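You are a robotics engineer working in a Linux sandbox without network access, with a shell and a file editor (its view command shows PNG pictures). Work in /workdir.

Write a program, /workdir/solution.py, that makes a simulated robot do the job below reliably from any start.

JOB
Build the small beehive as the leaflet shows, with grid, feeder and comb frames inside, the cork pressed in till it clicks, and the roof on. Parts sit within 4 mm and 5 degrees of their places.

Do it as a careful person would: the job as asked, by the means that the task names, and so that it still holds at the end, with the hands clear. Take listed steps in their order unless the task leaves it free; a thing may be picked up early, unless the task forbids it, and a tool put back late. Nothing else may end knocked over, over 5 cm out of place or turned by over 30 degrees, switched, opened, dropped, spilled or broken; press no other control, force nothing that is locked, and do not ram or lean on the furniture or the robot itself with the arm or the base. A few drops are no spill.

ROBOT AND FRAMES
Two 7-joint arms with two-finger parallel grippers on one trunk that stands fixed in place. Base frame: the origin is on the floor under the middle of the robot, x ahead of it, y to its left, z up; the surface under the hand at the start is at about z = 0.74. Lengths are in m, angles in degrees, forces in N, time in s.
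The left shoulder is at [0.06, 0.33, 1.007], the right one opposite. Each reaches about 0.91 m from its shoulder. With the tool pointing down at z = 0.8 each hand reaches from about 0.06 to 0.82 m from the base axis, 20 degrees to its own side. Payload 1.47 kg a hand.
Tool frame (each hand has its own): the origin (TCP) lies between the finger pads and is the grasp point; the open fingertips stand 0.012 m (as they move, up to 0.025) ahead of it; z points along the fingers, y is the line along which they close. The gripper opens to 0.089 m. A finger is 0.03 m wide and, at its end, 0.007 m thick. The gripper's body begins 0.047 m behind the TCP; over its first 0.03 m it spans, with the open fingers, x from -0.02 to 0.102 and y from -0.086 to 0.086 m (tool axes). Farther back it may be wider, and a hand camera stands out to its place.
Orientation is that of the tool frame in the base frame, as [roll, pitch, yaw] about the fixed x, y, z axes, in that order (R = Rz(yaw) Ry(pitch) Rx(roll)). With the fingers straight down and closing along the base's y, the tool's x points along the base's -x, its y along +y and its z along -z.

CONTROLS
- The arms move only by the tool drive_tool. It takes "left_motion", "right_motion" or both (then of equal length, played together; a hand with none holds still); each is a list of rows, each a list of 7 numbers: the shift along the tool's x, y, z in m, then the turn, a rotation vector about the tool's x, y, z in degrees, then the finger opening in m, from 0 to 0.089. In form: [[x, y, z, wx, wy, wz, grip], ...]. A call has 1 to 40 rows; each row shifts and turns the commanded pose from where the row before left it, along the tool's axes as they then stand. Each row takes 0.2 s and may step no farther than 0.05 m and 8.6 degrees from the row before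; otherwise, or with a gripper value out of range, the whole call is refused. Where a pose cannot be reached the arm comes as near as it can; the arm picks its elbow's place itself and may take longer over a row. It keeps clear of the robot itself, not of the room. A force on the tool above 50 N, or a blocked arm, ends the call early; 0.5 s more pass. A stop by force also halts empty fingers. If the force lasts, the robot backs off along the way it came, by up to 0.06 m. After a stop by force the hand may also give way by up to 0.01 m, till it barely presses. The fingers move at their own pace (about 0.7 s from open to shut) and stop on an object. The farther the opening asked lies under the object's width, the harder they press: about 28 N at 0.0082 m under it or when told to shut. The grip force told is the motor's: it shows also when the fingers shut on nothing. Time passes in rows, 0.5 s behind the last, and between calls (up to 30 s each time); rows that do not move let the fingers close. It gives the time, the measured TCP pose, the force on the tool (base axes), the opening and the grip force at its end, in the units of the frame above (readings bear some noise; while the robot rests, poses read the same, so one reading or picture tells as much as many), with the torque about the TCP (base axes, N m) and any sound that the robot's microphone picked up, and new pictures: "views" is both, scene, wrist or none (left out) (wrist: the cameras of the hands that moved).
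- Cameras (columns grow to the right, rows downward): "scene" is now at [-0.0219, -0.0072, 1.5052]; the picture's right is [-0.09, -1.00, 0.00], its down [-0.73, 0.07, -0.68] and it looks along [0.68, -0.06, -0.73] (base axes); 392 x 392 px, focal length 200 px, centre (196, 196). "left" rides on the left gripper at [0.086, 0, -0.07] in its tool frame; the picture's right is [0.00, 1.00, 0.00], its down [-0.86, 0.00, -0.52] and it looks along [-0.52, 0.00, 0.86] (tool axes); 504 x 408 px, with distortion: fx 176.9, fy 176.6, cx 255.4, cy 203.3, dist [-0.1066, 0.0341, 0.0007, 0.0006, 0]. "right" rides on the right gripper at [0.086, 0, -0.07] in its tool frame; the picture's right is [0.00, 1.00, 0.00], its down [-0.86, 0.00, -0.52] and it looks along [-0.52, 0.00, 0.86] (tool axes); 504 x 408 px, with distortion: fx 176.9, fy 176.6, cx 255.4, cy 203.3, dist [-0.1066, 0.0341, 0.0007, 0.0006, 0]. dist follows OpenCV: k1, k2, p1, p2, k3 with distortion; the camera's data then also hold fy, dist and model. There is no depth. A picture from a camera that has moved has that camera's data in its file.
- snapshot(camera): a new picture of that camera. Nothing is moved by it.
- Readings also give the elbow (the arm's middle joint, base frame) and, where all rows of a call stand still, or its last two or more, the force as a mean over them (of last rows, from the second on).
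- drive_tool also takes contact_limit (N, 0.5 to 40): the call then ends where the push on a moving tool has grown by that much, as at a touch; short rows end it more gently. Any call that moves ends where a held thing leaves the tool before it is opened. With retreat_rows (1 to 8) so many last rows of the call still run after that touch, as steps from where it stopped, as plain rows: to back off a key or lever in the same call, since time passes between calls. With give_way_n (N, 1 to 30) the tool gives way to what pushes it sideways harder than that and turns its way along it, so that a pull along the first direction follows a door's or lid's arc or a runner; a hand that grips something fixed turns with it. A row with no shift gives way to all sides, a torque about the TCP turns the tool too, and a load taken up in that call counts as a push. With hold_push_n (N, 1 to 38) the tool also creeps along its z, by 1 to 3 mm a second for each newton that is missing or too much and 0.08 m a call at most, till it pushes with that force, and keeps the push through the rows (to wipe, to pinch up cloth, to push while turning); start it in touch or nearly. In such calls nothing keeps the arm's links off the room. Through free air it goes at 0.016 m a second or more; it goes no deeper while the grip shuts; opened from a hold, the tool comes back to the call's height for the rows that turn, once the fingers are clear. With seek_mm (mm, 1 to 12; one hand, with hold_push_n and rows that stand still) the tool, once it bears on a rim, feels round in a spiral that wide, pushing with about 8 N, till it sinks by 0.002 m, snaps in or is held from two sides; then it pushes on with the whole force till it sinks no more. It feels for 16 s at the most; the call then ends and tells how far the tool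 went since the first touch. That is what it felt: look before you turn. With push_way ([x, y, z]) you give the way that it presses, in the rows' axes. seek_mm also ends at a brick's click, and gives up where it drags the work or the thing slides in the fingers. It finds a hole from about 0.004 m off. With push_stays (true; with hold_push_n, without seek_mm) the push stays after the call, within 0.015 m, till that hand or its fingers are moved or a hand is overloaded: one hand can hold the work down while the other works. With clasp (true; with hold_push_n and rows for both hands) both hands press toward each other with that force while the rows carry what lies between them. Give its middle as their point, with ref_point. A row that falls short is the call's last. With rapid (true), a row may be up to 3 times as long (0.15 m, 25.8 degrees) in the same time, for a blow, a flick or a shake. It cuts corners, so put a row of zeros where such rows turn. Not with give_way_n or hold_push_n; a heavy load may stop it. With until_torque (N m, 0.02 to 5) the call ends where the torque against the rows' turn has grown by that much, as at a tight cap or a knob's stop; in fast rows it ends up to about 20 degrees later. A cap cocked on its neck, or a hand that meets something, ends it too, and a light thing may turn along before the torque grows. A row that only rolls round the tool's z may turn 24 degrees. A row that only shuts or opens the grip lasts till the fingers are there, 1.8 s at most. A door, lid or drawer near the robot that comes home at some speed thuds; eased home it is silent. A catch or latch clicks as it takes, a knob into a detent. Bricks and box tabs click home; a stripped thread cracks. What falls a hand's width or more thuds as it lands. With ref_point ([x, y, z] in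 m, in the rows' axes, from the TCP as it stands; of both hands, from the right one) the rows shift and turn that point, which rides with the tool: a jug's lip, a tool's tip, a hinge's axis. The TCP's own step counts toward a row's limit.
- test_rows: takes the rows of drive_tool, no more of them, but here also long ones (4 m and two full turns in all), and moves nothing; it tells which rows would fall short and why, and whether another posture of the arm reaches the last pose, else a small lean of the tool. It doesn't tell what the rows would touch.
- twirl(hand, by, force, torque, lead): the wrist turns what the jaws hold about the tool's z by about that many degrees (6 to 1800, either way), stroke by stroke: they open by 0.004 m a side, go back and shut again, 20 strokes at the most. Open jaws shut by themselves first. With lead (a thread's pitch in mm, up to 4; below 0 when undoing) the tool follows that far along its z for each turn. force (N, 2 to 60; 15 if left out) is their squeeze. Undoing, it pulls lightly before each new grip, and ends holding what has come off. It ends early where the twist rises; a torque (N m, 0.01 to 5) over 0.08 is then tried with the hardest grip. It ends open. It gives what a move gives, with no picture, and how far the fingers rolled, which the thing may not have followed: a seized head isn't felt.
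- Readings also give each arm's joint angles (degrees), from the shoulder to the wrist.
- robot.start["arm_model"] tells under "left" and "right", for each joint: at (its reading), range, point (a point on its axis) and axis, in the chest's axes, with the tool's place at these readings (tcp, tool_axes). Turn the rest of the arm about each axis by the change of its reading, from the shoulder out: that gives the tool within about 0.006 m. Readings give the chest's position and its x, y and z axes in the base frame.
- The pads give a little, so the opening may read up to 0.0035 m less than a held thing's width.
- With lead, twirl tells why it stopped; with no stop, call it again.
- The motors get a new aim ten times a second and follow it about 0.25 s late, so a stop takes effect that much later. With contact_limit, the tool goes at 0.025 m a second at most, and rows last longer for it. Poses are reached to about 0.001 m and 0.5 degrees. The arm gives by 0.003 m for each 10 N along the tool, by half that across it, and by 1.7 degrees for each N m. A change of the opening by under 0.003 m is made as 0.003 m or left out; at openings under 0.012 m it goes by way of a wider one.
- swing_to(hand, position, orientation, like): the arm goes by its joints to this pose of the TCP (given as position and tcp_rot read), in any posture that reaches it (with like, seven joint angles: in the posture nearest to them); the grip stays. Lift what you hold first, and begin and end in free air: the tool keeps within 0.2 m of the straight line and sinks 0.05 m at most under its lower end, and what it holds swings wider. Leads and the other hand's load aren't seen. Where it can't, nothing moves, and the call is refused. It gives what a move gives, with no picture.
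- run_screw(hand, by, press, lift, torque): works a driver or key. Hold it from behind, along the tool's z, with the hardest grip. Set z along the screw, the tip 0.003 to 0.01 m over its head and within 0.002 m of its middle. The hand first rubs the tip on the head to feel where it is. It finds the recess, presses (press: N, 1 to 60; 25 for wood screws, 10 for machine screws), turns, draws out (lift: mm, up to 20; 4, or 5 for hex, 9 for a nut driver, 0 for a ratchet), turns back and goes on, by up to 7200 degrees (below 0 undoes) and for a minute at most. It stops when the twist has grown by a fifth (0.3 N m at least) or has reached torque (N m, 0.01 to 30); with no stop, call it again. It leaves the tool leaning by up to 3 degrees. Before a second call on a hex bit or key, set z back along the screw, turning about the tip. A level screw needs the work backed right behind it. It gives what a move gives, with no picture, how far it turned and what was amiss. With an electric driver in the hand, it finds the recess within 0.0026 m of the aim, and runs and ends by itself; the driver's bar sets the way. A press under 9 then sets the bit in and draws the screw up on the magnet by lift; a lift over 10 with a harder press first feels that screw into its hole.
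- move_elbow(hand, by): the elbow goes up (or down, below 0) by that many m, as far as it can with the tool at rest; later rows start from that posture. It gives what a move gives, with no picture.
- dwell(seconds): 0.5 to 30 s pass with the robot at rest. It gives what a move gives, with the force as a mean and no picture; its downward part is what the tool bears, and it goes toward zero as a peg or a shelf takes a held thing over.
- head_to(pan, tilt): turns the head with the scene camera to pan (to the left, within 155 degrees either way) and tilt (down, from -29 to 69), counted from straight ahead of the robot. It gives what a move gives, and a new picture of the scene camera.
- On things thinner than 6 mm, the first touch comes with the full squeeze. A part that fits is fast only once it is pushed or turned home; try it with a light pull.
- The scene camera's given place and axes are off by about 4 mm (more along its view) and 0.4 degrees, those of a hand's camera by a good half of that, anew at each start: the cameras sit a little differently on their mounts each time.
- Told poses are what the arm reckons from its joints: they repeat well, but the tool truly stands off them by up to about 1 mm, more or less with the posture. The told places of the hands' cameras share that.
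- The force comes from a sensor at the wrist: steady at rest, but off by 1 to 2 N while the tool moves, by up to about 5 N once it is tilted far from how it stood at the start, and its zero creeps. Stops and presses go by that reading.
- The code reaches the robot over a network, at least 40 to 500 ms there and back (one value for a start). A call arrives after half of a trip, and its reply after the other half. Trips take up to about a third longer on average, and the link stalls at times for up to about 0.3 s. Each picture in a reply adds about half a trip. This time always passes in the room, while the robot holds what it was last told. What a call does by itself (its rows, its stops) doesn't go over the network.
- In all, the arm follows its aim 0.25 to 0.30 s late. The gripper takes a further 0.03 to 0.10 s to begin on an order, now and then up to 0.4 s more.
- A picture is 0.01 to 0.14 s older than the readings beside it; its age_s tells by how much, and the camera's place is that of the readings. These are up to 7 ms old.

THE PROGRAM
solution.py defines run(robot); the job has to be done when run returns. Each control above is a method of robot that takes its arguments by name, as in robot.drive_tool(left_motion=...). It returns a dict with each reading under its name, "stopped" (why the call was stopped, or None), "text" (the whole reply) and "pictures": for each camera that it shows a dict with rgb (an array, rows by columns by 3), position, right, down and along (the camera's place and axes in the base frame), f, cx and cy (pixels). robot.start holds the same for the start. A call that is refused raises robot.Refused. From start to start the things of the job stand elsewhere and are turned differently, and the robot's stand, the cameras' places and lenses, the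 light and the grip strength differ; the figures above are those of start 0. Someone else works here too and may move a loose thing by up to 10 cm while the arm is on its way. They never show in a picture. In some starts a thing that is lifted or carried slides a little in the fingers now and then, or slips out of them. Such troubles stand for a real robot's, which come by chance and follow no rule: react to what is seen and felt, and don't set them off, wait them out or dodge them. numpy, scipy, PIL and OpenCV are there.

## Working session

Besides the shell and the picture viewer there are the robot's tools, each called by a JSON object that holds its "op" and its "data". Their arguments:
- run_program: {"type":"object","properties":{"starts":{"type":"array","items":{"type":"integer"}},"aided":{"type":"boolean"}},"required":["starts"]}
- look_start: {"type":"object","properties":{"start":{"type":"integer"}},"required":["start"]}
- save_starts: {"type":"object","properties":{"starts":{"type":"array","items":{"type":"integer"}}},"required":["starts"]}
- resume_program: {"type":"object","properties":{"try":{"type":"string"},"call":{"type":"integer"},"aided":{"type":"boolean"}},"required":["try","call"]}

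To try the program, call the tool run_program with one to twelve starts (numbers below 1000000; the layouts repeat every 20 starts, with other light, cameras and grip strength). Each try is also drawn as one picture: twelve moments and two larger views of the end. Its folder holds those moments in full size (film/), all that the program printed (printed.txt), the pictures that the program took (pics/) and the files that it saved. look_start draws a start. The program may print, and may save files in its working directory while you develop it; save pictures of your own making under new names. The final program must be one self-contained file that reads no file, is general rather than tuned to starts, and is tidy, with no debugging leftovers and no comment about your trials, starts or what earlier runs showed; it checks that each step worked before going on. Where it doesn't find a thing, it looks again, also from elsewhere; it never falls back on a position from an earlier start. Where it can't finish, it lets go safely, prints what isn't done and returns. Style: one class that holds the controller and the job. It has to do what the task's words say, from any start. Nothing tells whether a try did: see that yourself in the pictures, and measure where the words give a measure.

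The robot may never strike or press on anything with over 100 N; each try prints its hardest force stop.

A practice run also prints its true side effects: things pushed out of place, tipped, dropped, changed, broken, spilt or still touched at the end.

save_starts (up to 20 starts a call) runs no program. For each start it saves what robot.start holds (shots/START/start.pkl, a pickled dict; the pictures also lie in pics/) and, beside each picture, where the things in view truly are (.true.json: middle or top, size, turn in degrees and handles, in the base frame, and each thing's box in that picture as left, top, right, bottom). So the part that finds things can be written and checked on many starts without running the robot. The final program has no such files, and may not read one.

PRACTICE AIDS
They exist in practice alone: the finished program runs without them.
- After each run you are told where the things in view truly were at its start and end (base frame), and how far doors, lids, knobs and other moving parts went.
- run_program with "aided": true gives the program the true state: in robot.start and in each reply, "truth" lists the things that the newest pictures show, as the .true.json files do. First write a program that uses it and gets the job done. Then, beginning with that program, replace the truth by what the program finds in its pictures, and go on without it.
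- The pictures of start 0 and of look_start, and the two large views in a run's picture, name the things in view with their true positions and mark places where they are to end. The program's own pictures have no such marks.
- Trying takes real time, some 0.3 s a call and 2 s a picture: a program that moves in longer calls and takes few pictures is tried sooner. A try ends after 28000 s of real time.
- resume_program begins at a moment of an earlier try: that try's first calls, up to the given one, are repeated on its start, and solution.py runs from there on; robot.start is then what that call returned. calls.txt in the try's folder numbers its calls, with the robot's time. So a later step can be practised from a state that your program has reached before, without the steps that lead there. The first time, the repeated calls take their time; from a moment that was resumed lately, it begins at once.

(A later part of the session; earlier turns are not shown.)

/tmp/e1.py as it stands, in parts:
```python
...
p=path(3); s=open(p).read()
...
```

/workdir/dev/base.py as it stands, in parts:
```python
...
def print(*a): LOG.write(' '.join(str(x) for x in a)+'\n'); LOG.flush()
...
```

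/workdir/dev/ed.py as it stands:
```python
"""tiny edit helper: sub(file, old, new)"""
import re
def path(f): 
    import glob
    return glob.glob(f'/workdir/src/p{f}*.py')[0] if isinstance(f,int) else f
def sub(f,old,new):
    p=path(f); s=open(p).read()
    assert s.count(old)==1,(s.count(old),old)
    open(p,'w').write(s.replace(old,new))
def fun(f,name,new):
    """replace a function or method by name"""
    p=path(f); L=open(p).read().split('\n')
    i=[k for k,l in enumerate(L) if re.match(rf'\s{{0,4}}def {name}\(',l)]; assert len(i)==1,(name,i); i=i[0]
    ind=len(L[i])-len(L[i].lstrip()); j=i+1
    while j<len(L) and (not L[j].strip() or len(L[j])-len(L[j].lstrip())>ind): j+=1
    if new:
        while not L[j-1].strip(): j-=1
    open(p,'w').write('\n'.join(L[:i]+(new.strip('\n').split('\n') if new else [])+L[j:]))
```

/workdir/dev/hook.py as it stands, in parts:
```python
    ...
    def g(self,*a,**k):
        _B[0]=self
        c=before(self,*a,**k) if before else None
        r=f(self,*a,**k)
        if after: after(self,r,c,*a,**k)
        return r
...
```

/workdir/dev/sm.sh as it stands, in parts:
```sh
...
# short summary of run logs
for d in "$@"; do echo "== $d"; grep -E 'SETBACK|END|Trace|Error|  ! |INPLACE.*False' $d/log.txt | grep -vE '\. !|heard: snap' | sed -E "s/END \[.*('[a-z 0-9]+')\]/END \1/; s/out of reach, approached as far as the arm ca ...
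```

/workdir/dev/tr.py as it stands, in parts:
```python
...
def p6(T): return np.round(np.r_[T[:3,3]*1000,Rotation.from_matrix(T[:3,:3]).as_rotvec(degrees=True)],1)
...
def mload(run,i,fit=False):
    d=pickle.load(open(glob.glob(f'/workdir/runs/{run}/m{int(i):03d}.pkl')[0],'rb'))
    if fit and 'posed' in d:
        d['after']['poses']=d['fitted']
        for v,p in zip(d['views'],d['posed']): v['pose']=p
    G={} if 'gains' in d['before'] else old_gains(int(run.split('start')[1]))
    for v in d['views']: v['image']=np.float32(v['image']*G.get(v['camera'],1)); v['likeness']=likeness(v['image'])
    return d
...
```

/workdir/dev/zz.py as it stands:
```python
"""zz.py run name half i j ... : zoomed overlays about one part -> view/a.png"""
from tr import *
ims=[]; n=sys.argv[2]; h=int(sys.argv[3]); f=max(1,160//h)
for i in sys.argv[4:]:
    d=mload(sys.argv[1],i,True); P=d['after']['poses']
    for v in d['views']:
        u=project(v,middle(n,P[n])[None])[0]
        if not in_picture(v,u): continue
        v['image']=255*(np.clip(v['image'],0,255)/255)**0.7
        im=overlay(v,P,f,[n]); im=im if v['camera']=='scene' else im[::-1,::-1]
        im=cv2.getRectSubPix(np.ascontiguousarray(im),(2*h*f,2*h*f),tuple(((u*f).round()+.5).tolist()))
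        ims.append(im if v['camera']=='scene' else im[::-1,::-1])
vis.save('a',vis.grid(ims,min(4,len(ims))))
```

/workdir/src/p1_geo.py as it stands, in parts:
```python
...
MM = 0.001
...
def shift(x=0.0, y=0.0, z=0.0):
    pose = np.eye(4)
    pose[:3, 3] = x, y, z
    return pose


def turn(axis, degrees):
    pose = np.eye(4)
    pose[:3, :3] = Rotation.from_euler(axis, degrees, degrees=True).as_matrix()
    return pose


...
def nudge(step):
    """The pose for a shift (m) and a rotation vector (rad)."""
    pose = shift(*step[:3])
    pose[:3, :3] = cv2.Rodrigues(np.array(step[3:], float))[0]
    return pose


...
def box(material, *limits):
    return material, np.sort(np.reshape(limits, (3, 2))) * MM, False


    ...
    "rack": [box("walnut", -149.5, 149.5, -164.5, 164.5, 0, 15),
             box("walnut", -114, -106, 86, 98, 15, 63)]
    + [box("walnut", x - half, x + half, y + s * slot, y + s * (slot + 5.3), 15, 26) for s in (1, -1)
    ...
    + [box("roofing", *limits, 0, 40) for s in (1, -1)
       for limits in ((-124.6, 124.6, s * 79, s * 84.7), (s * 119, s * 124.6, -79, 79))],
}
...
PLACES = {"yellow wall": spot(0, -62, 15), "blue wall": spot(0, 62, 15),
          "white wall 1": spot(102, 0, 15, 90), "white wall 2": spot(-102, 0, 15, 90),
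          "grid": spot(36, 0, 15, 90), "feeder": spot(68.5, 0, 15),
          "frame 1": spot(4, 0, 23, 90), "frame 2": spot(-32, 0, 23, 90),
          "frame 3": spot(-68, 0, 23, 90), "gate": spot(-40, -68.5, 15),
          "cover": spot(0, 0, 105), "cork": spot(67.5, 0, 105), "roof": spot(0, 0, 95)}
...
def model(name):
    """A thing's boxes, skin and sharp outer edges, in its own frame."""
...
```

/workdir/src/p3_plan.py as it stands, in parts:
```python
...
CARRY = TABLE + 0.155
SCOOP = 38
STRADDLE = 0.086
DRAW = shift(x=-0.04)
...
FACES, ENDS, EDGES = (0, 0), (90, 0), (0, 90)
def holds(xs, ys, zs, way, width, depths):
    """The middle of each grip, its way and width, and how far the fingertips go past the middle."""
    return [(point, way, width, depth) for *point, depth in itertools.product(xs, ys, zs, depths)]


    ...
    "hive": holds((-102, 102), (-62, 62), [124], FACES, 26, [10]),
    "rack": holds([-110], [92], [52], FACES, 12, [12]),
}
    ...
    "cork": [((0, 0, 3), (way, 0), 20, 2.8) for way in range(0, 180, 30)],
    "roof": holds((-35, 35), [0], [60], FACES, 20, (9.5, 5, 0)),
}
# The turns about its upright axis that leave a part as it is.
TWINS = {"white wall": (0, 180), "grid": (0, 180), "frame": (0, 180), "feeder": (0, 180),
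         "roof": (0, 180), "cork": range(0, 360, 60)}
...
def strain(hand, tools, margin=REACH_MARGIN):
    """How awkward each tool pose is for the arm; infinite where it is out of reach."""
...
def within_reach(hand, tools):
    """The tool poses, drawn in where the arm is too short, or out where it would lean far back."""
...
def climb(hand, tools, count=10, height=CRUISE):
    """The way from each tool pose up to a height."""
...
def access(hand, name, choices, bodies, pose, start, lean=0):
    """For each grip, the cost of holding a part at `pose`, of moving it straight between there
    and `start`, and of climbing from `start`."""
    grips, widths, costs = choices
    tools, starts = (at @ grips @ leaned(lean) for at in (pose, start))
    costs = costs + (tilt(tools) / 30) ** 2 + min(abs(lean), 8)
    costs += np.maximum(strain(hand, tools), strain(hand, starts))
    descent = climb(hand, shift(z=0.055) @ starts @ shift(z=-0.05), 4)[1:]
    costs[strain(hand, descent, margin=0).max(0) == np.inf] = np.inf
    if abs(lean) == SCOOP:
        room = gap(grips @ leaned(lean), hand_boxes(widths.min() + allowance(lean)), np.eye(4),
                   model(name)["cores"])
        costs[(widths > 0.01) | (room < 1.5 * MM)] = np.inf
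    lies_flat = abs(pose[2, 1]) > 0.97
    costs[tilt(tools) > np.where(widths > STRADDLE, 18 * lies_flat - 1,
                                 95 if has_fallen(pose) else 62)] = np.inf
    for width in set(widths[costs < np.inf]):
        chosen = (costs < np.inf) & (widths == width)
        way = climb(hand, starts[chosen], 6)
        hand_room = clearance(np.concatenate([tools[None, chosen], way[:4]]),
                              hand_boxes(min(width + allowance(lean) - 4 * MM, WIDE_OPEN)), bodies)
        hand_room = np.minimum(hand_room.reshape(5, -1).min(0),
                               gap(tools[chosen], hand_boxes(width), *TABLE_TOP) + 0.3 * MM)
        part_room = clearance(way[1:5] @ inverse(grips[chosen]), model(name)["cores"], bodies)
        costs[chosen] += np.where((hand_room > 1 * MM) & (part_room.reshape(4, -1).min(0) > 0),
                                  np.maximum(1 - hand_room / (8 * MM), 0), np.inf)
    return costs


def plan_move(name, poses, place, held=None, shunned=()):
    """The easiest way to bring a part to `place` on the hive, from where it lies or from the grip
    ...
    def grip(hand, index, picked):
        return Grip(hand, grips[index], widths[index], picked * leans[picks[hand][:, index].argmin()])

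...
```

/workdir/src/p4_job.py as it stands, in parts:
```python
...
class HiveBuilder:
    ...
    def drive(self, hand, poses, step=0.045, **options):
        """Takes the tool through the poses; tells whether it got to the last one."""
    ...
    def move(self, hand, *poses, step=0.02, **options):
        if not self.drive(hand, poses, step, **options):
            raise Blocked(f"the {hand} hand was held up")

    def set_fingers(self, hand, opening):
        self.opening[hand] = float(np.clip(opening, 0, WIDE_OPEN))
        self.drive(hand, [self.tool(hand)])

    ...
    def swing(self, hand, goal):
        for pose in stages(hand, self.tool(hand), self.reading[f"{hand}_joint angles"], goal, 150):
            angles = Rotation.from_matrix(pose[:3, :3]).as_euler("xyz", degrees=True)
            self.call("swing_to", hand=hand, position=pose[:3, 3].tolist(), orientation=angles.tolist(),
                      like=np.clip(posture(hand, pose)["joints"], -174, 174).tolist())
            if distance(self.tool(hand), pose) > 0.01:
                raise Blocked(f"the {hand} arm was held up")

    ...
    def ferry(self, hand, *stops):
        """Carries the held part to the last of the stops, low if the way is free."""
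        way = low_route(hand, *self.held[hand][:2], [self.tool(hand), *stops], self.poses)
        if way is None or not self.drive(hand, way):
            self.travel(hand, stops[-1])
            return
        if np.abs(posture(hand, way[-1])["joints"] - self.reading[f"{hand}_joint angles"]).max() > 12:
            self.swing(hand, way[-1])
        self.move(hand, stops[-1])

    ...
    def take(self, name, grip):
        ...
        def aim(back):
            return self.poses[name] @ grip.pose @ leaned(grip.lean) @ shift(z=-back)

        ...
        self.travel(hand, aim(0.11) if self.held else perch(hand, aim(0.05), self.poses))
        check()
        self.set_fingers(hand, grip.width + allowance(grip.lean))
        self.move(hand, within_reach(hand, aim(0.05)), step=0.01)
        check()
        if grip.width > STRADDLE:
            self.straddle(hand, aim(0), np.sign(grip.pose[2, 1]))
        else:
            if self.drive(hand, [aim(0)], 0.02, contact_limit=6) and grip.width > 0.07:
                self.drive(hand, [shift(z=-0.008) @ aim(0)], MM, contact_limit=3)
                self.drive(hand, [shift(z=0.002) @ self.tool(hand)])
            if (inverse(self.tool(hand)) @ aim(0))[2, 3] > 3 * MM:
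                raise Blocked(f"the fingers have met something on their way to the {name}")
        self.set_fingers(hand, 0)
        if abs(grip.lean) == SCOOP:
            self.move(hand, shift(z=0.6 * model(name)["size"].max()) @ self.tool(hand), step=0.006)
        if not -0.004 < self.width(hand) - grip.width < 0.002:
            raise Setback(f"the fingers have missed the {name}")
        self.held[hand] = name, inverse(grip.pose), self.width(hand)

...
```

View /workdir/view/a.png

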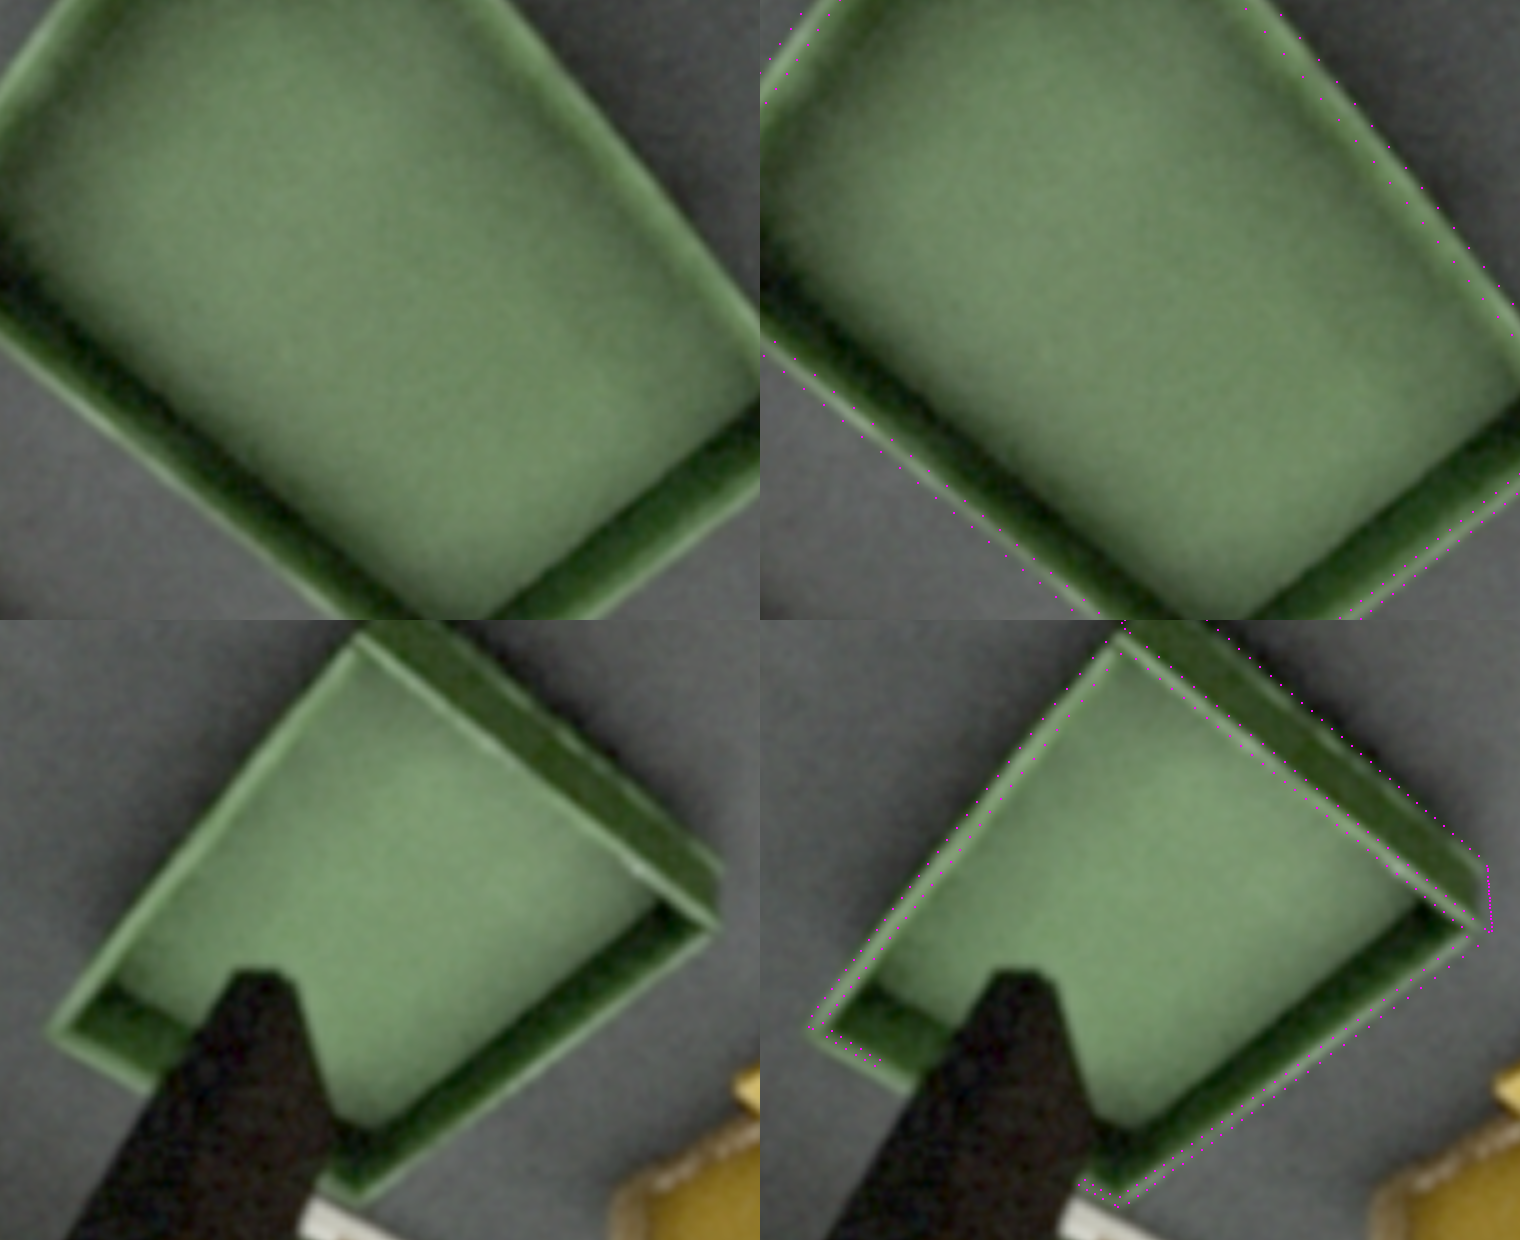

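```bash
cd /workdir/dev; export OMP_NUM_THREADS=1 OPENBLAS_NUM_THREADS=1 PYTHONPATH=.:$PYTHONPATH; python3 - <<'E'
from ed import *
sub(1,"((-124.6, 124.6, s * 79, s * 84.7), (s * 119, s * 124.6, -79, 79))","((-124.6, 124.6, s * 81, s * 84.7), (s * 121, s * 124.6, -81, 81))")
sub(3,'''    "roof": holds((-35, 35), [0], [60], FACES, 20, (9.5, 5, 0)),
''','''    "roof": holds((-35, 35), [0], [60], FACES, 20, (9.5, 5, 0))
    + holds((-60, 0, 60), (-82, 82), [14], FACES, 6, (16, 6))
    + holds((-122, 122), [0], [14], ENDS, 6, (16, 6)),
''')
E
cat > w6.py <<'E'
from tr import *
for i in (77,78,80):
    P=mload('033_start4',i)['after']['poses']
    q=np.array((607.4,-376.2,772.6,0.6,-178.5,-2.5)); P['roof']=nudge([*q[:3]*MM,*np.radians(q[3:])])@turn('z',(i-77)*30)@shift(*-model('roof')['middle'])
    t=time.time(); p=plan_move('roof',P,PLACES['roof']); print(p.cost,[(g.hand,g.width,p6(g.pose).round(),g.lean) for g in p.grips],time.time()-t)
E
python3 w6.py; cd ..
grep -E "FORCED|SETBACK|  ! | plan |took" runs/033_start5/log.txt | grep -v '\. !' | sed -n '/FORCED DROP frame/,/FORCED DROP roof/p' | cut -c1-210 | sed 's/; the commanded pose.*//'
```

```text
5.779438262490493 [('right', np.float64(0.006), array([ -2., -82.,   6.,  24.,  -0., 178.]), 0), ('left', np.float64(0.02), array([ -5.,   0.,  79.,   0., 165.,   0.]), 0)] 1.0199165344238281
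5.662527381090037 [('right', np.float64(0.006), array([  2.,  82.,   6., -24.,   0., 178.]), 0), ('left', np.float64(0.02), array([   5.,   -0.,   79., -178.,    0.,   24.]), 0)] 0.7069907188415527
5.676588240635397 [('right', np.float64(0.006), array([  2., -82.,   6., -24.,   0., 178.]), 0), ('left', np.float64(0.02), array([   5.,    0.,   79.,   -0., -165.,   -0.]), 0)] 0.6896755695343018
[323 729s] FORCED DROP frame 3 0.45 (424.6 27.7 896.1 0.4 -0.0 -121.6)
[325 732s] SETBACK the frame 3 was dropped on purpose
[357 792s]  plan frame 1 7.7 left w82 lean0 (14.1 8.1 41.0 -52.4 -90.7 90.7) right w16 lean0 (-22.0 0.0 79.0 0.0 180.0 0.0)
[357 792s]  plan frame 2 1.3 right w16 lean0 (22.1 0.0 79.0 -0.0 -172.5 -0.0)
[357 792s]  plan frame 3 inf
[366 840s]  took frame 2 w 0.0156 force 28.1
[368 844s]  plan frame 2 0.8 right w16 lean0 (22.1 0.0 79.0 -0.0 -172.5 -0.0)
[387 880s]  plan frame 1 7.0 left w82 lean0 (14.1 8.1 41.0 80.9 -46.7 -46.7) right w16 lean0 (-22.0 0.0 79.0 0.0 180.0 0.0)
[387 880s]  plan frame 3 inf
[402 914s]  took frame 1 w 0.0821 force 27.5
[404 918s]  plan frame 1 5.5 left w82 lean0 (14.1 8.1 41.0 80.9 -46.7 -46.7) right w16 lean0 (-22.0 0.0 79.0 0.0 180.0 0.0)
[417 943s]  took frame 1 w 0.0156 force 27.7
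[420 950s]  plan frame 1 0.6 right w16 lean0 (-22.0 0.0 79.0 0.0 180.0 0.0)
[438 988s]  plan frame 3 0.6 right w16 lean0 (-0.0 0.0 79.0 0.0 180.0 0.0)
[448 1006s]  took frame 3 w 0.0156 force 27.7
[450 1010s]  plan frame 3 0.5 right w16 lean0 (-0.0 0.0 79.0 0.0 180.0 0.0)
[451 1014s] FORCED DROP frame 3 0.9 (513.2 -125.9 894.4 0.2 -0.1 -161.3)
[453 1017s] SETBACK the frame 3 was dropped on purpose
[484 1077s]  plan frame 3 inf
[484 1077s]  plan frame 3 inf
[484 1077s]  plan frame 3 inf
[484 1077s]  plan frame 3 inf
[484 1077s] SETBACK there is no way to fetch the frame 3
[512 1158s]  plan frame 3 15.0 left w16 lean0 (30.0 -0.0 97.0 -180.0 0.0 0.0) right w16 lean0 (-23.0 0.0 78.0 0.0 90.0 0.0)
[521 1203s] SETBACK the fingers have missed the frame 3
[553 1262s]  plan frame 3 14.8 left w16 lean0 (-30.0 0.0 97.0 0.0 180.0 0.0) right w16 lean0 (23.0 0.0 78.3 -0.0 -105.0 -0.0)
[563 1312s] SETBACK the fingers have missed the frame 3
[596 1374s]  plan frame 3 2.0 right w16 lean0 (0.0 -0.0 79.0 -180.0 0.0 0.0)
[605 1422s]  took frame 3 w 0.0173 force 28.4
[607 1426s]  plan frame 3 0.6 right w17 lean0 (0.0 -0.0 79.0 -180.0 0.0 0.0)
[609 1429s] SETBACK the right hand was held up
[610 1432s] SETBACK the right hand was held up
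[627 1461s]  plan frame 3 0.6 right w17 lean0 (0.0 0.0 79.0 -180.0 0.0 0.0)
[629 1475s] SETBACK the right hand was held up
[630 1478s] SETBACK the right hand was held up
[647 1508s]  plan frame 3 0.6 right w17 lean0 (0.0 0.0 79.0 -180.0 0.0 0.0)
[665 1553s]  plan gate 7.2 left w3 lean0 (27.5 -0.0 28.0 -127.3 0.0 127.3) right w18 lean0 (-0.0 -24.6 76.8 -123.4 -123.4 -8.1)
[677 1578s]  took gate w 0.0029 force 24.7
[679 1582s]  plan gate 6.0 left w3 lean0 (27.5 -0.0 28.0 -127.3 0.0 127.3) right w18 lean0 (-0.0 -24.6 76.8 -123.4 -123.4 -8.1)
[691 1604s]  took gate w 0.0181 force 28.3
[695 1612s]  plan gate 0.7 right w18 lean0 (-0.0 -24.6 76.8 -123.4 -123.4 -8.1)
[696 1618s]   ! heard: thud / stopped in row 21 (right hand): the held thing left the tool
[696 1618s] SETBACK the gate has left the fingers
[729 1681s]  plan gate inf
[729 1681s]  plan gate inf
[729 1681s]  plan gate inf
[729 1681s]  plan gate inf
[737 1734s] SETBACK the gate lay where it could not be gripped
[770 1798s]  plan gate inf
[770 1798s]  plan gate inf
[770 1798s]  plan gate 9.5 right w44 lean-3 (0.0 20.3 57.7 74.8 74.8 -65.6) left w18 lean0 (-0.0 -24.6 76.8 -123.4 123.4 8.1)
[778 1844s] SETBACK the fingers have missed the rack
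[810 1904s]  plan gate inf
[810 1904s]  plan gate inf
[810 1904s]  plan gate inf
[810 1904s]  plan gate inf
[819 1964s] SETBACK the gate lay where it could not be gripped
[852 2028s]  plan gate 6.0 right w44 lean0 (0.0 20.3 57.7 74.8 74.8 -65.6) left w18 lean0 (-0.0 -24.6 76.8 -123.4 123.4 8.1)
[861 2070s]  took gate w 0.0441 force 27.7
[863 2074s]  plan gate 5.4 right w44 lean0 (0.0 20.3 57.7 74.8 74.8 -65.6) left w18 lean0 (-0.0 -24.6 76.8 -123.4 123.4 8.1)
[874 2094s]  took gate w 0.0181 force 27.8
[878 2103s]  plan gate 0.7 left w18 lean0 (-0.0 -24.6 76.8 -123.4 123.4 8.1)
[899 2151s]  plan cover 0.3 right w22 lean0 (0.0 -0.0 33.5 -180.0 0.0 0.0)
[910 2172s]  took cover w 0.022 force 28.1
[912 2176s]  plan cover 0.0 right w22 lean0 (0.0 -0.0 33.5 -180.0 0.0 0.0)
[938 2220s]  plan cork 0.7 right w28 lean0 (-2.9 0.8 39.6 177.1 -23.3 11.6)
[949 2252s]  took cork w 0.0283 force 28.0
[951 2256s]  plan cork 0.1 right w28 lean0 (-2.9 0.8 39.6 177.1 -23.3 11.6)
[969 2302s]   ! heard: snap / stopped in row 35 (right hand): the force on the tool changed by as much as was asked ['heard']
[975 2312s]  plan roof 0.0 right w20 lean0 (-0.0 0.0 75.5 0.0 180.0 0.0)
[986 2334s]  took roof w 0.0199 force 27.7
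[988 2338s]  plan roof 0.0 right w20 lean0 (-0.0 0.0 75.5 0.0 180.0 0.0)
[989 2340s] FORCED DROP roof 0.24 (571.5 -447.4 894.8 0.0 0.3 88.2)
```

```bash
cd /workdir; L=runs/033_start5/log.txt; r(){ awk -F'[][ ]' -v a=$1 -v b=$2 '$2>=a && $2<=b' $L | cut -c1-175; echo; }; grep "find.*frame 3" $L | sed -n '2,7p'; r 519 521; r 561 563; r 607 612; r 628 631; r 776 778; r 647 650
```

```text
[280 617s]  find m32 frame 3 True (334.2 208.0 796.0 -0.0 -0.0 -92.0) 0.73
[357 792s]  find m40 frame 3 True (390.2 52.1 796.1 5.1 -5.3 -92.0) 0.77
[484 1077s]  find m55 frame 3 True (522.9 -137.2 819.4 -18.6 -6.8 15.1) 0.68
[512 1158s]  find m56 frame 3 True (520.9 -137.3 819.2 -19.8 -3.6 14.7) 0.68
[553 1262s]  find m59 frame 3 True (521.4 -138.7 818.2 -18.3 -3.0 14.5) 0.57
[596 1374s]  find m62 frame 3 True (521.9 -142.7 817.4 -18.9 -2.8 14.7) 0.58
[519 1198s]  m58 ll | frame 3 0.94 (-1.2 0.2 -0.7 0.2 0.8 0.2) 
[520 1202s]    . drive l 3 {'contact_limit': 6} [0.545, -0.1145, 0.8718] F [0.0, -0.6, -0.1] M [0.1, 0.03, 0.02] w 0.026
[521 1203s]    . drive l 1  [0.5451, -0.1143, 0.8719] F [0.2, -0.9, -0.1] M [0.07, 0.07, 0.03] w 0.0181
[521 1203s] SETBACK the fingers have missed the frame 3

[561 1307s]  m61 ll | frame 3 0.94 (0.9 -0.9 -0.9 -0.5 -0.1 -0.3) 
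[562 1311s]    . drive l 3 {'contact_limit': 6} [0.4876, -0.1327, 0.8704] F [0.0, -0.6, -0.7] M [0.07, 0.01, 0.02] w 0.0256
[563 1312s]    . drive l 1  [0.4876, -0.1326, 0.8702] F [0.1, -0.6, -0.5] M [0.07, 0.03, 0.02] w 0.0181
[563 1312s] SETBACK the fingers have missed the frame 3

[607 1426s]    . drive r 10  [0.519, -0.1319, 0.9724] F [0.7, 1.0, 0.0] M [-0.12, 0.11, -0.04] w 0.0173
[607 1426s]  plan frame 3 0.6 right w17 lean0 (0.0 -0.0 79.0 -180.0 0.0 0.0)
[607 1426s]  route 5
[608 1428s]    . drive r 5  [0.5214, -0.1379, 0.9732] F [0.6, 0.6, -0.4] M [-0.1, 0.1, -0.01] w 0.0173
[609 1429s]    . drive r 2  [0.5232, -0.1378, 0.9512] F [-1.6, -1.5, 11.5] M [-0.09, 0.42, 0.04] w 0.0173
[609 1429s] SETBACK the right hand was held up
[610 1432s]    . drive r 10  [0.522, -0.1372, 1.0532] F [0.8, 0.7, -0.3] M [-0.12, 0.13, -0.01] w 0.0173
[610 1432s] SETBACK the right hand was held up
[611 1434s]    . drive r 3  [0.5215, -0.1369, 1.0834] F [0.5, 0.9, -0.2] M [-0.13, 0.1, -0.02] w 0.0173
[612 1435s]    . swing r 0  [0.5198, -0.4607, 1.0599] F [0.8, 0.9, -0.1] M [-0.14, 0.14, -0.01] w 0.0173

[628 1474s]    . drive r 11  [0.5227, -0.1386, 0.9738] F [0.9, 1.0, -0.4] M [-0.15, 0.15, -0.01] w 0.0173
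[629 1475s]    . drive r 2  [0.5237, -0.1392, 0.9506] F [-0.4, -1.0, 9.3] M [-0.1, 0.44, 0.04] w 0.0173
[629 1475s] SETBACK the right hand was held up
[630 1478s]    . drive r 10  [0.5218, -0.139, 1.0543] F [0.8, 1.0, -0.3] M [-0.16, 0.13, -0.01] w 0.0173
[630 1478s] SETBACK the right hand was held up
[631 1479s]    . drive r 3  [0.5221, -0.1386, 1.0838] F [1.0, 0.9, -0.2] M [-0.15, 0.17, -0.01] w 0.0173

[776 1840s]  m77 l | rack 0.81 (-0.4 0.1 0.0 0.0 0.0 -0.1) 
[777 1843s]    . drive l 3 {'contact_limit': 6} [0.5589, 0.2365, 0.8046] F [0.1, -1.0, -0.8] M [0.13, 0.01, 0.0] w 0.022
[778 1844s]    . drive l 1  [0.5564, 0.2361, 0.8036] F [-5.0, -0.5, 0.5] M [0.06, 0.14, 0.0] w 0.008
[778 1844s] SETBACK the fingers have missed the rack

[647 1508s]    . swing l 0  [0.3009, 0.5201, 1.0603] F [0.2, -0.8, -0.8] M [0.12, 0.03, -0.01] w 0.0887
[647 1508s]  find m66 hive True (525.1 -207.9 809.0 0.0 0.0 -75.0) 0.90
[647 1508s]  find m66 rack True (463.7 129.9 771.5 -0.0 -0.0 -91.9) 0.86
[647 1508s]  find m66 leaflet True (773.2 -153.9 875.3 -22.9 25.1 -93.0) 0.97
[647 1508s]  find m66 gate True (584.3 326.5 754.1 39.0 -81.3 -11.5) 0.90
[647 1508s]  find m66 cover True (350.9 -554.1 752.0 0.0 0.0 -80.5) 0.92
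[647 1508s]  find m66 cork True (333.1 -306.7 752.0 0.0 0.0 147.6) 0.79
[647 1508s]  find m66 roof True (583.1 -528.4 774.5 0.0 0.0 84.2) 0.80
[647 1508s]  plan frame 3 0.6 right w17 lean0 (0.0 0.0 79.0 -180.0 0.0 0.0)
[647 1508s]  route 11
[648 1520s]    . drive r 11  [0.5224, -0.1386, 0.9743] F [0.8, 0.8, -0.1] M [-0.13, 0.13, -0.01] w 0.0173
[649 1522s]    . drive r 2  [0.5239, -0.139, 0.9485] F [2.1, 1.1, 7.6] M [-0.03, 0.44, -0.04] w 0.0173
[650 1524s]    . swing l 0  [0.5261, -0.0103, 1.0607] F [-0.5, -0.6, -0.4] M [0.03, -0.02, 0.05] w 0.0887
```

```bash
cd /workdir; grep -h -B2 "took rack" runs/*/log.txt | cut -c1-150 | tail -16; grep -h "took hive" runs/*/log.txt | awk '{print $6}' | tr '\n' ' '; echo; L=runs/033_start0/log.txt; grep -E "FORCED|SETBACK|  ! | plan yel|find.*yellow" $L | grep -v '\. !' | cut -c1-170 | head -16; grep -B3 "met something" $L | cut -c1-170; grep -B5 "missed the cork" $L | cut -c1-170; grep "find.*cork" $L | tail -2;  L=runs/033_start10/log.txt; grep -B4 -A2 "50 N" $L | cut -c1-220
```

```text
[66 167s]    . drive l 3 {'contact_limit': 6} [0.7591, 0.3344, 0.8054] F [-0.1, 0.4, -0.1] M [-0.06, -0.01, 0.0] w 0.0216
[67 168s]    . drive l 1  [0.7569, 0.3344, 0.8041] F [-5.7, 0.4, 1.1] M [-0.05, 0.07, -0.01] w 0.0081
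[67 168s]  took rack w 0.0081 force 27.9
--
[73 166s]    . drive l 3 {'contact_limit': 6} [0.7588, 0.3342, 0.8048] F [0.0, 0.3, 0.1] M [-0.05, 0.0, 0.0] w 0.0216
[74 168s]    . drive l 1  [0.7569, 0.3345, 0.8044] F [-5.8, 0.5, 1.2] M [-0.05, 0.1, -0.05] w 0.0081
[74 168s]  took rack w 0.0081 force 27.7
--
[325 639s]    . drive l 3 {'contact_limit': 6} [0.6704, 0.372, 0.8053] F [-0.1, -0.1, 0.1] M [0.01, -0.01, 0.0] w 0.022
[326 640s]    . drive l 1  [0.6685, 0.3718, 0.8048] F [-3.8, -0.5, 0.5] M [-0.01, 0.04, -0.02] w 0.0081
[326 640s]  took rack w 0.0081 force 28.4
--
[73 170s]    . drive l 3 {'contact_limit': 6} [0.7587, 0.3347, 0.8054] F [0.1, 0.2, 0.0] M [-0.03, 0.01, 0.0] w 0.0216
[74 172s]    . drive l 1  [0.7567, 0.3345, 0.8052] F [-6.3, 0.4, 1.5] M [-0.06, 0.07, -0.02] w 0.0081
[74 172s]  took rack w 0.0081 force 27.6
0.0259 0.026 0.0259 0.026 0.026 0.0259 0.0259 0.026 0.026 0.0259 0.0259 0.0259 
[32 61s]  plan yellow wall 1.4 right w8 lean0 (1.8 0.0 78.5 -0.0 -165.0 -0.0)
[43 111s]  plan yellow wall 0.8 right w8 lean0 (1.8 0.0 78.5 -0.0 -165.0 -0.0)
[44 117s] FORCED DROP yellow wall 0.75 (613.2 -44.2 911.2 13.4 0.4 119.8)
[46 120s] SETBACK the yellow wall was dropped on purpose
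[77 175s]  find m4 yellow wall True (628.9 -37.0 799.3 8.2 14.5 119.0) 0.80
[77 175s]  plan yellow wall 4.3 right w8 lean0 (64.1 0.0 78.7 179.6 -0.0 11.8)
[86 220s] SETBACK the fingers have met something on their way to the yellow wall
[118 277s]  find m7 yellow wall True (629.0 -37.0 798.9 8.9 15.1 118.0) 0.80
[118 277s]  plan yellow wall 5.4 right w8 lean-3 (-45.9 0.0 78.7 179.6 -0.0 11.8)
[126 322s] SETBACK the fingers have met something on their way to the yellow wall
[158 378s]  find m10 yellow wall True (627.3 -37.6 798.7 9.6 17.0 119.8) 0.78
[158 378s]  plan yellow wall 8.1 right w8 lean3 (-69.1 0.0 78.7 -0.0 -172.5 -0.0)
[165 419s] SETBACK the fingers have met something on their way to the yellow wall
[196 471s]  find m13 yellow wall True (626.2 -38.8 798.4 10.3 19.2 121.3) 0.77
[196 471s]  plan yellow wall 8.2 left w8 lean0 (69.9 -0.0 89.8 -176.5 0.0 35.1) right w8 lean0 (-20.9 0.0 78.7 0.0 172.5 0.0)
[206 517s]  plan yellow wall 5.3 left w8 lean0 (69.9 -0.0 89.8 -176.5 0.0 35.1) right w8 lean0 (-20.9 0.0 78.7 0.0 172.5 0.0)
[85 218s]  m6 rr | yellow wall 0.91 (0.0 0.1 -0.0 0.0 -0.1 0.0) 
[86 220s]    . drive r 3 {'contact_limit': 6} [0.6047, 0.0164, 0.8714] F [0.8, 0.1, 0.9] M [-0.04, 0.06, -0.04] w 0.0176
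[86 220s]    . ! stopped in row 2 (right hand): the force on the tool changed by as much as was asked []
[86 220s] SETBACK the fingers have met something on their way to the yellow wall
--
[125 320s]  m9 rr | yellow wall 0.78 (0.0 -0.1 0.1 -0.0 0.0 0.0) 
[126 322s]    . drive r 3 {'contact_limit': 6} [0.66, -0.077, 0.8688] F [0.9, -0.3, 1.6] M [0.04, 0.02, -0.07] w 0.0179
[126 322s]    . ! stopped in row 2 (right hand): the force on the tool changed by as much as was asked []
[126 322s] SETBACK the fingers have met something on their way to the yellow wall
--
[164 417s]  m12 rr | yellow wall 0.88 (-0.1 0.0 -0.0 -0.0 0.0 0.0) 
[165 419s]    . drive r 3 {'contact_limit': 6} [0.6666, -0.0886, 0.8698] F [0.5, -0.4, 0.8] M [0.04, 0.03, -0.05] w 0.0176
[165 419s]    . ! stopped in row 2 (right hand): the force on the tool changed by as much as was asked []
[165 419s] SETBACK the fingers have met something on their way to the yellow wall
[727 1561s]    . drive l 1  [0.41, -0.2392, 0.896] F [-0.3, 0.1, -1.2] M [0.0, -0.03, 0.02] w 0.0376
[728 1563s]    . drive l 8  [0.408, -0.2394, 0.8255] F [-0.3, 0.3, -1.2] M [-0.01, -0.03, 0.01] w 0.0376
[729 1563s]  m84 l | cork 0.73 (0.2 0.1 0.0 0.0 0.0 0.0) 
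[730 1566s]    . drive l 3 {'contact_limit': 6} [0.4089, -0.2386, 0.7746] F [0.0, -0.2, -1.1] M [0.04, 0.01, 0.01] w 0.0376
[731 1567s]    . drive l 1  [0.4089, -0.2387, 0.7747] F [0.0, -0.2, -1.0] M [0.03, 0.01, 0.01] w 0.0
[731 1567s] SETBACK the fingers have missed the cork
[641 1358s]  find m70 cork True (409.3 -239.3 752.0 -0.0 -0.0 -175.1) 0.75
[765 1629s]  find m85 cork True (347.4 -167.5 752.0 0.0 0.0 142.5) 0.80
[160 428s]    . drive l 2  [0.6024, 0.2062, 0.8101] F [-0.1, -0.1, -0.5] M [0.02, -0.02, 0.04] w 0.0888
[161 430s]    . drive l 7 {'contact_limit': 8} [0.6013, 0.2055, 0.7899] F [0.0, -0.3, -0.8] M [0.04, 0.0, 0.04] w 0.0888
[162 437s]    . drive l 30  [0.6175, 0.2119, 0.7842] F [-0.3, -0.3, -0.9] M [0.04, -0.04, 0.03] w 0.0888
[163 439s]    . drive l 1  [0.6233, 0.2127, 0.7977] F [-0.3, 0.4, 1.1] M [0.01, 0.04, 0.03] w 0.0
[163 439s]   ! stopped in row 1 (left hand): the force on the tool passed its limit at 50 N (the readings are from after the stop); the commanded pose is now the measured one []
[163 439s] SETBACK the fingers have missed the blue wall
[164 440s]    . drive l 1  [0.6229, 0.2113, 0.7965] F [-0.3, 0.1, -0.3] M [-0.02, -0.05, 0.03] w 0.0081
```

```bash
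cd /workdir/dev; export OMP_NUM_THREADS=1 OPENBLAS_NUM_THREADS=1 PYTHONPATH=.:$PYTHONPATH; python3 - <<'E'
from ed import *
sub(1,'box("walnut", -114, -106, 86, 98, 15, 63)','box("walnut", -114, -106, 86, 94, 15, 63)')
sub(3,'holds([-110], [92], [52], FACES, 12, [12])','holds([-110], [90], [52], FACES, 8, [12])')
sub(4,'''            self.swing(hand, way[-1])
        self.move(hand, stops[-1])''','''            self.swing(hand, way[-1])
        self.drive(hand, stops[-1:], 0.02, contact_limit=6)''')
sub(4,'''        self.set_fingers(hand, 0)
        if abs(grip.lean) == SCOOP:''','''        self.set_fingers(hand, grip.width - 0.012 if grip.width > 0.04 else 0)
        self.opening[hand] = 0.0
        if abs(grip.lean) == SCOOP:''')
E
python3 zz.py 033_start0 "yellow wall" 150 6 12; grep -E "^\[(8[0-6]) " ../runs/033_start0/log.txt | cut -c1-170
```

```text
[80 212s]    . swing r 0  [0.5481, -0.0162, 1.0603] F [0.6, -0.2, -0.6] M [0.06, 0.13, -0.06] w 0.0888
[81 214s]    . drive r 10  [0.5887, 0.0072, 0.9501] F [0.5, -0.2, 0.0] M [0.05, 0.09, -0.06] w 0.0888
[82 214s]  m5 r | yellow wall 0.91 (-0.7 -0.6 0.2 0.5 -0.1 -0.1) 
[83 216s]    . drive r 1  [0.5894, 0.0067, 0.9501] F [0.0, -0.3, 0.1] M [0.05, -0.01, -0.06] w 0.0176
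[84 218s]    . drive r 8  [0.6034, 0.0146, 0.8799] F [0.6, 0.0, 0.1] M [0.01, 0.09, -0.05] w 0.0176
[85 218s]  m6 rr | yellow wall 0.91 (0.0 0.1 -0.0 0.0 -0.1 0.0) 
[86 220s]    . drive r 3 {'contact_limit': 6} [0.6047, 0.0164, 0.8714] F [0.8, 0.1, 0.9] M [-0.04, 0.06, -0.04] w 0.0176
[86 220s]    . ! stopped in row 2 (right hand): the force on the tool changed by as much as was asked []
[86 220s] SETBACK the fingers have met something on their way to the yellow wall
```

View /workdir/view/a.png

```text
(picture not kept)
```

```bash
cd /workdir/dev; export OMP_NUM_THREADS=1 OPENBLAS_NUM_THREADS=1 PYTHONPATH=.:$PYTHONPATH; python3 - <<'E'
from ed import *
sub(3,'''    descent = climb(hand, shift(z=0.055) @ starts @ shift(z=-0.05), 4)[1:]
    costs[strain(hand, descent, margin=0).max(0) == np.inf] = np.inf
''','''    approach = climb(hand, shift(z=0.055) @ starts @ shift(z=-0.05), 4)
    approach[0] = tools @ shift(z=-RUN_IN)
    costs[strain(hand, approach, margin=4 * MM).max(0) == np.inf] = np.inf
''')
sub(3,"SCOOP = 38\n","RUN_IN = 0.037\nSCOOP = 38\n")
sub(4,'''            if self.drive(hand, [aim(0)], 0.02, contact_limit=6) and grip.width > 0.07:
''','''            way = [within_reach(hand, aim(RUN_IN)), aim(0)]
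            if self.drive(hand, way, 0.02, contact_limit=6) and grip.width > 0.07:
''')
E
(python3 t4.py 0 1 2 3 4 5 6 7 8 9 > /tmp/t4a.txt &) ; python3 t4.py 10 11 12 13 14 15 16 17 18 19 > /tmp/t4b.txt; sleep 8; diff <(cat /tmp/t4a_old.txt /tmp/t4b_old.txt | sed 's/| [0-9]*$//' | tr '|' '\n') <(cat /tmp/t4a.txt /tmp/t4b.txt| sed 's/| [0-9]*$//'| tr '|' '\n') | grep '^[<>]' | tr '\n' ' '; echo; cd ..;  L=runs/033_start10/log.txt; grep -E "FORCED|SETBACK| plan blue|find.*blue|took" $L | cut -c1-150 | uniq | sed -n '5,40p'
```

```text
[76 190s] FORCED DROP blue wall 0.27 (624.7 231.0 895.0 0.1 0.2 -82.4)
[78 193s] SETBACK the blue wall was dropped on purpose
[110 258s]  find m9 blue wall True (583.6 207.1 767.5 88.0 -44.0 -62.7) 0.82
[110 258s]  plan blue wall inf
[119 316s] SETBACK the blue wall lay where it could not be gripped
[152 383s]  find m10 blue wall True (604.1 220.4 768.3 76.3 -55.3 -55.2) 0.79
[152 383s]  plan blue wall 11.9 left w90 lean0 (11.8 13.5 45.0 89.9 -5.9 -5.9) right w8 lean0 (-44.1 -0.0 78.7 -179.6 0.0 11.8)
[163 439s] SETBACK the fingers have missed the blue wall
[196 505s]  find m13 blue wall True (589.0 203.8 767.7 78.1 -43.1 -66.6) 0.71
[196 505s]  plan blue wall inf
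[204 558s] SETBACK the blue wall lay where it could not be gripped
[237 623s]  find m14 blue wall True (620.4 201.7 766.4 84.9 -47.3 -65.6) 0.75
[237 623s]  plan blue wall 11.7 left w90 lean0 (-47.4 8.8 45.0 89.4 11.8 11.8) right w8 lean0 (0.0 -0.0 78.8 -180.0 0.0 0.0)
[248 680s] SETBACK the fingers have missed the blue wall
[250 684s] SETBACK the left hand was held up
[282 746s]  find m17 blue wall True (637.2 198.3 764.0 83.2 -49.8 -67.5) 0.75
[282 746s]  plan blue wall 12.9 left w90 lean0 (8.8 9.0 45.0 -8.1 123.4 -123.4) right w8 lean0 (64.1 0.0 78.7 0.0 172.5 0.0)
[292 798s]  took blue wall w 0.0903 force 28.2
[294 802s]  plan blue wall 6.8 left w90 lean0 (8.8 9.0 45.0 -8.1 123.4 -123.4) right w8 lean0 (64.1 0.0 78.7 179.6 -0.0 11.8)
[306 823s]  took blue wall w 0.0081 force 28.0
[311 834s]  plan blue wall 0.3 right w8 lean0 (64.1 0.0 78.7 179.6 -0.0 11.8)
[341 896s]  took white wall 2 w 0.0081 force 28.0
[344 903s] FORCED DROP white wall 2 0.41 (489.8 219.8 897.3 -4.1 -1.0 -118.8)
[346 906s] SETBACK the white wall 2 was dropped on purpose
[386 1016s]  took white wall 1 w 0.0081 force 28.0
[421 1098s]  took white wall 2 w 0.0899 force 27.7
[424 1104s] FORCED DROP white wall 2 0.04 (362.9 22.4 908.7 80.4 48.2 49.4)
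[426 1107s] SETBACK the white wall 2 was dropped on purpose
[484 1250s] SETBACK the hive or the white wall 2 is not to be seen
[540 1416s] SETBACK the hive or the white wall 2 is not to be seen
[596 1582s] SETBACK the hive or the white wall 2 is not to be seen
[652 1750s] SETBACK the hive or the white wall 2 is not to be seen
[652 1750s] SETBACK the white wall 2 could not be built in
```

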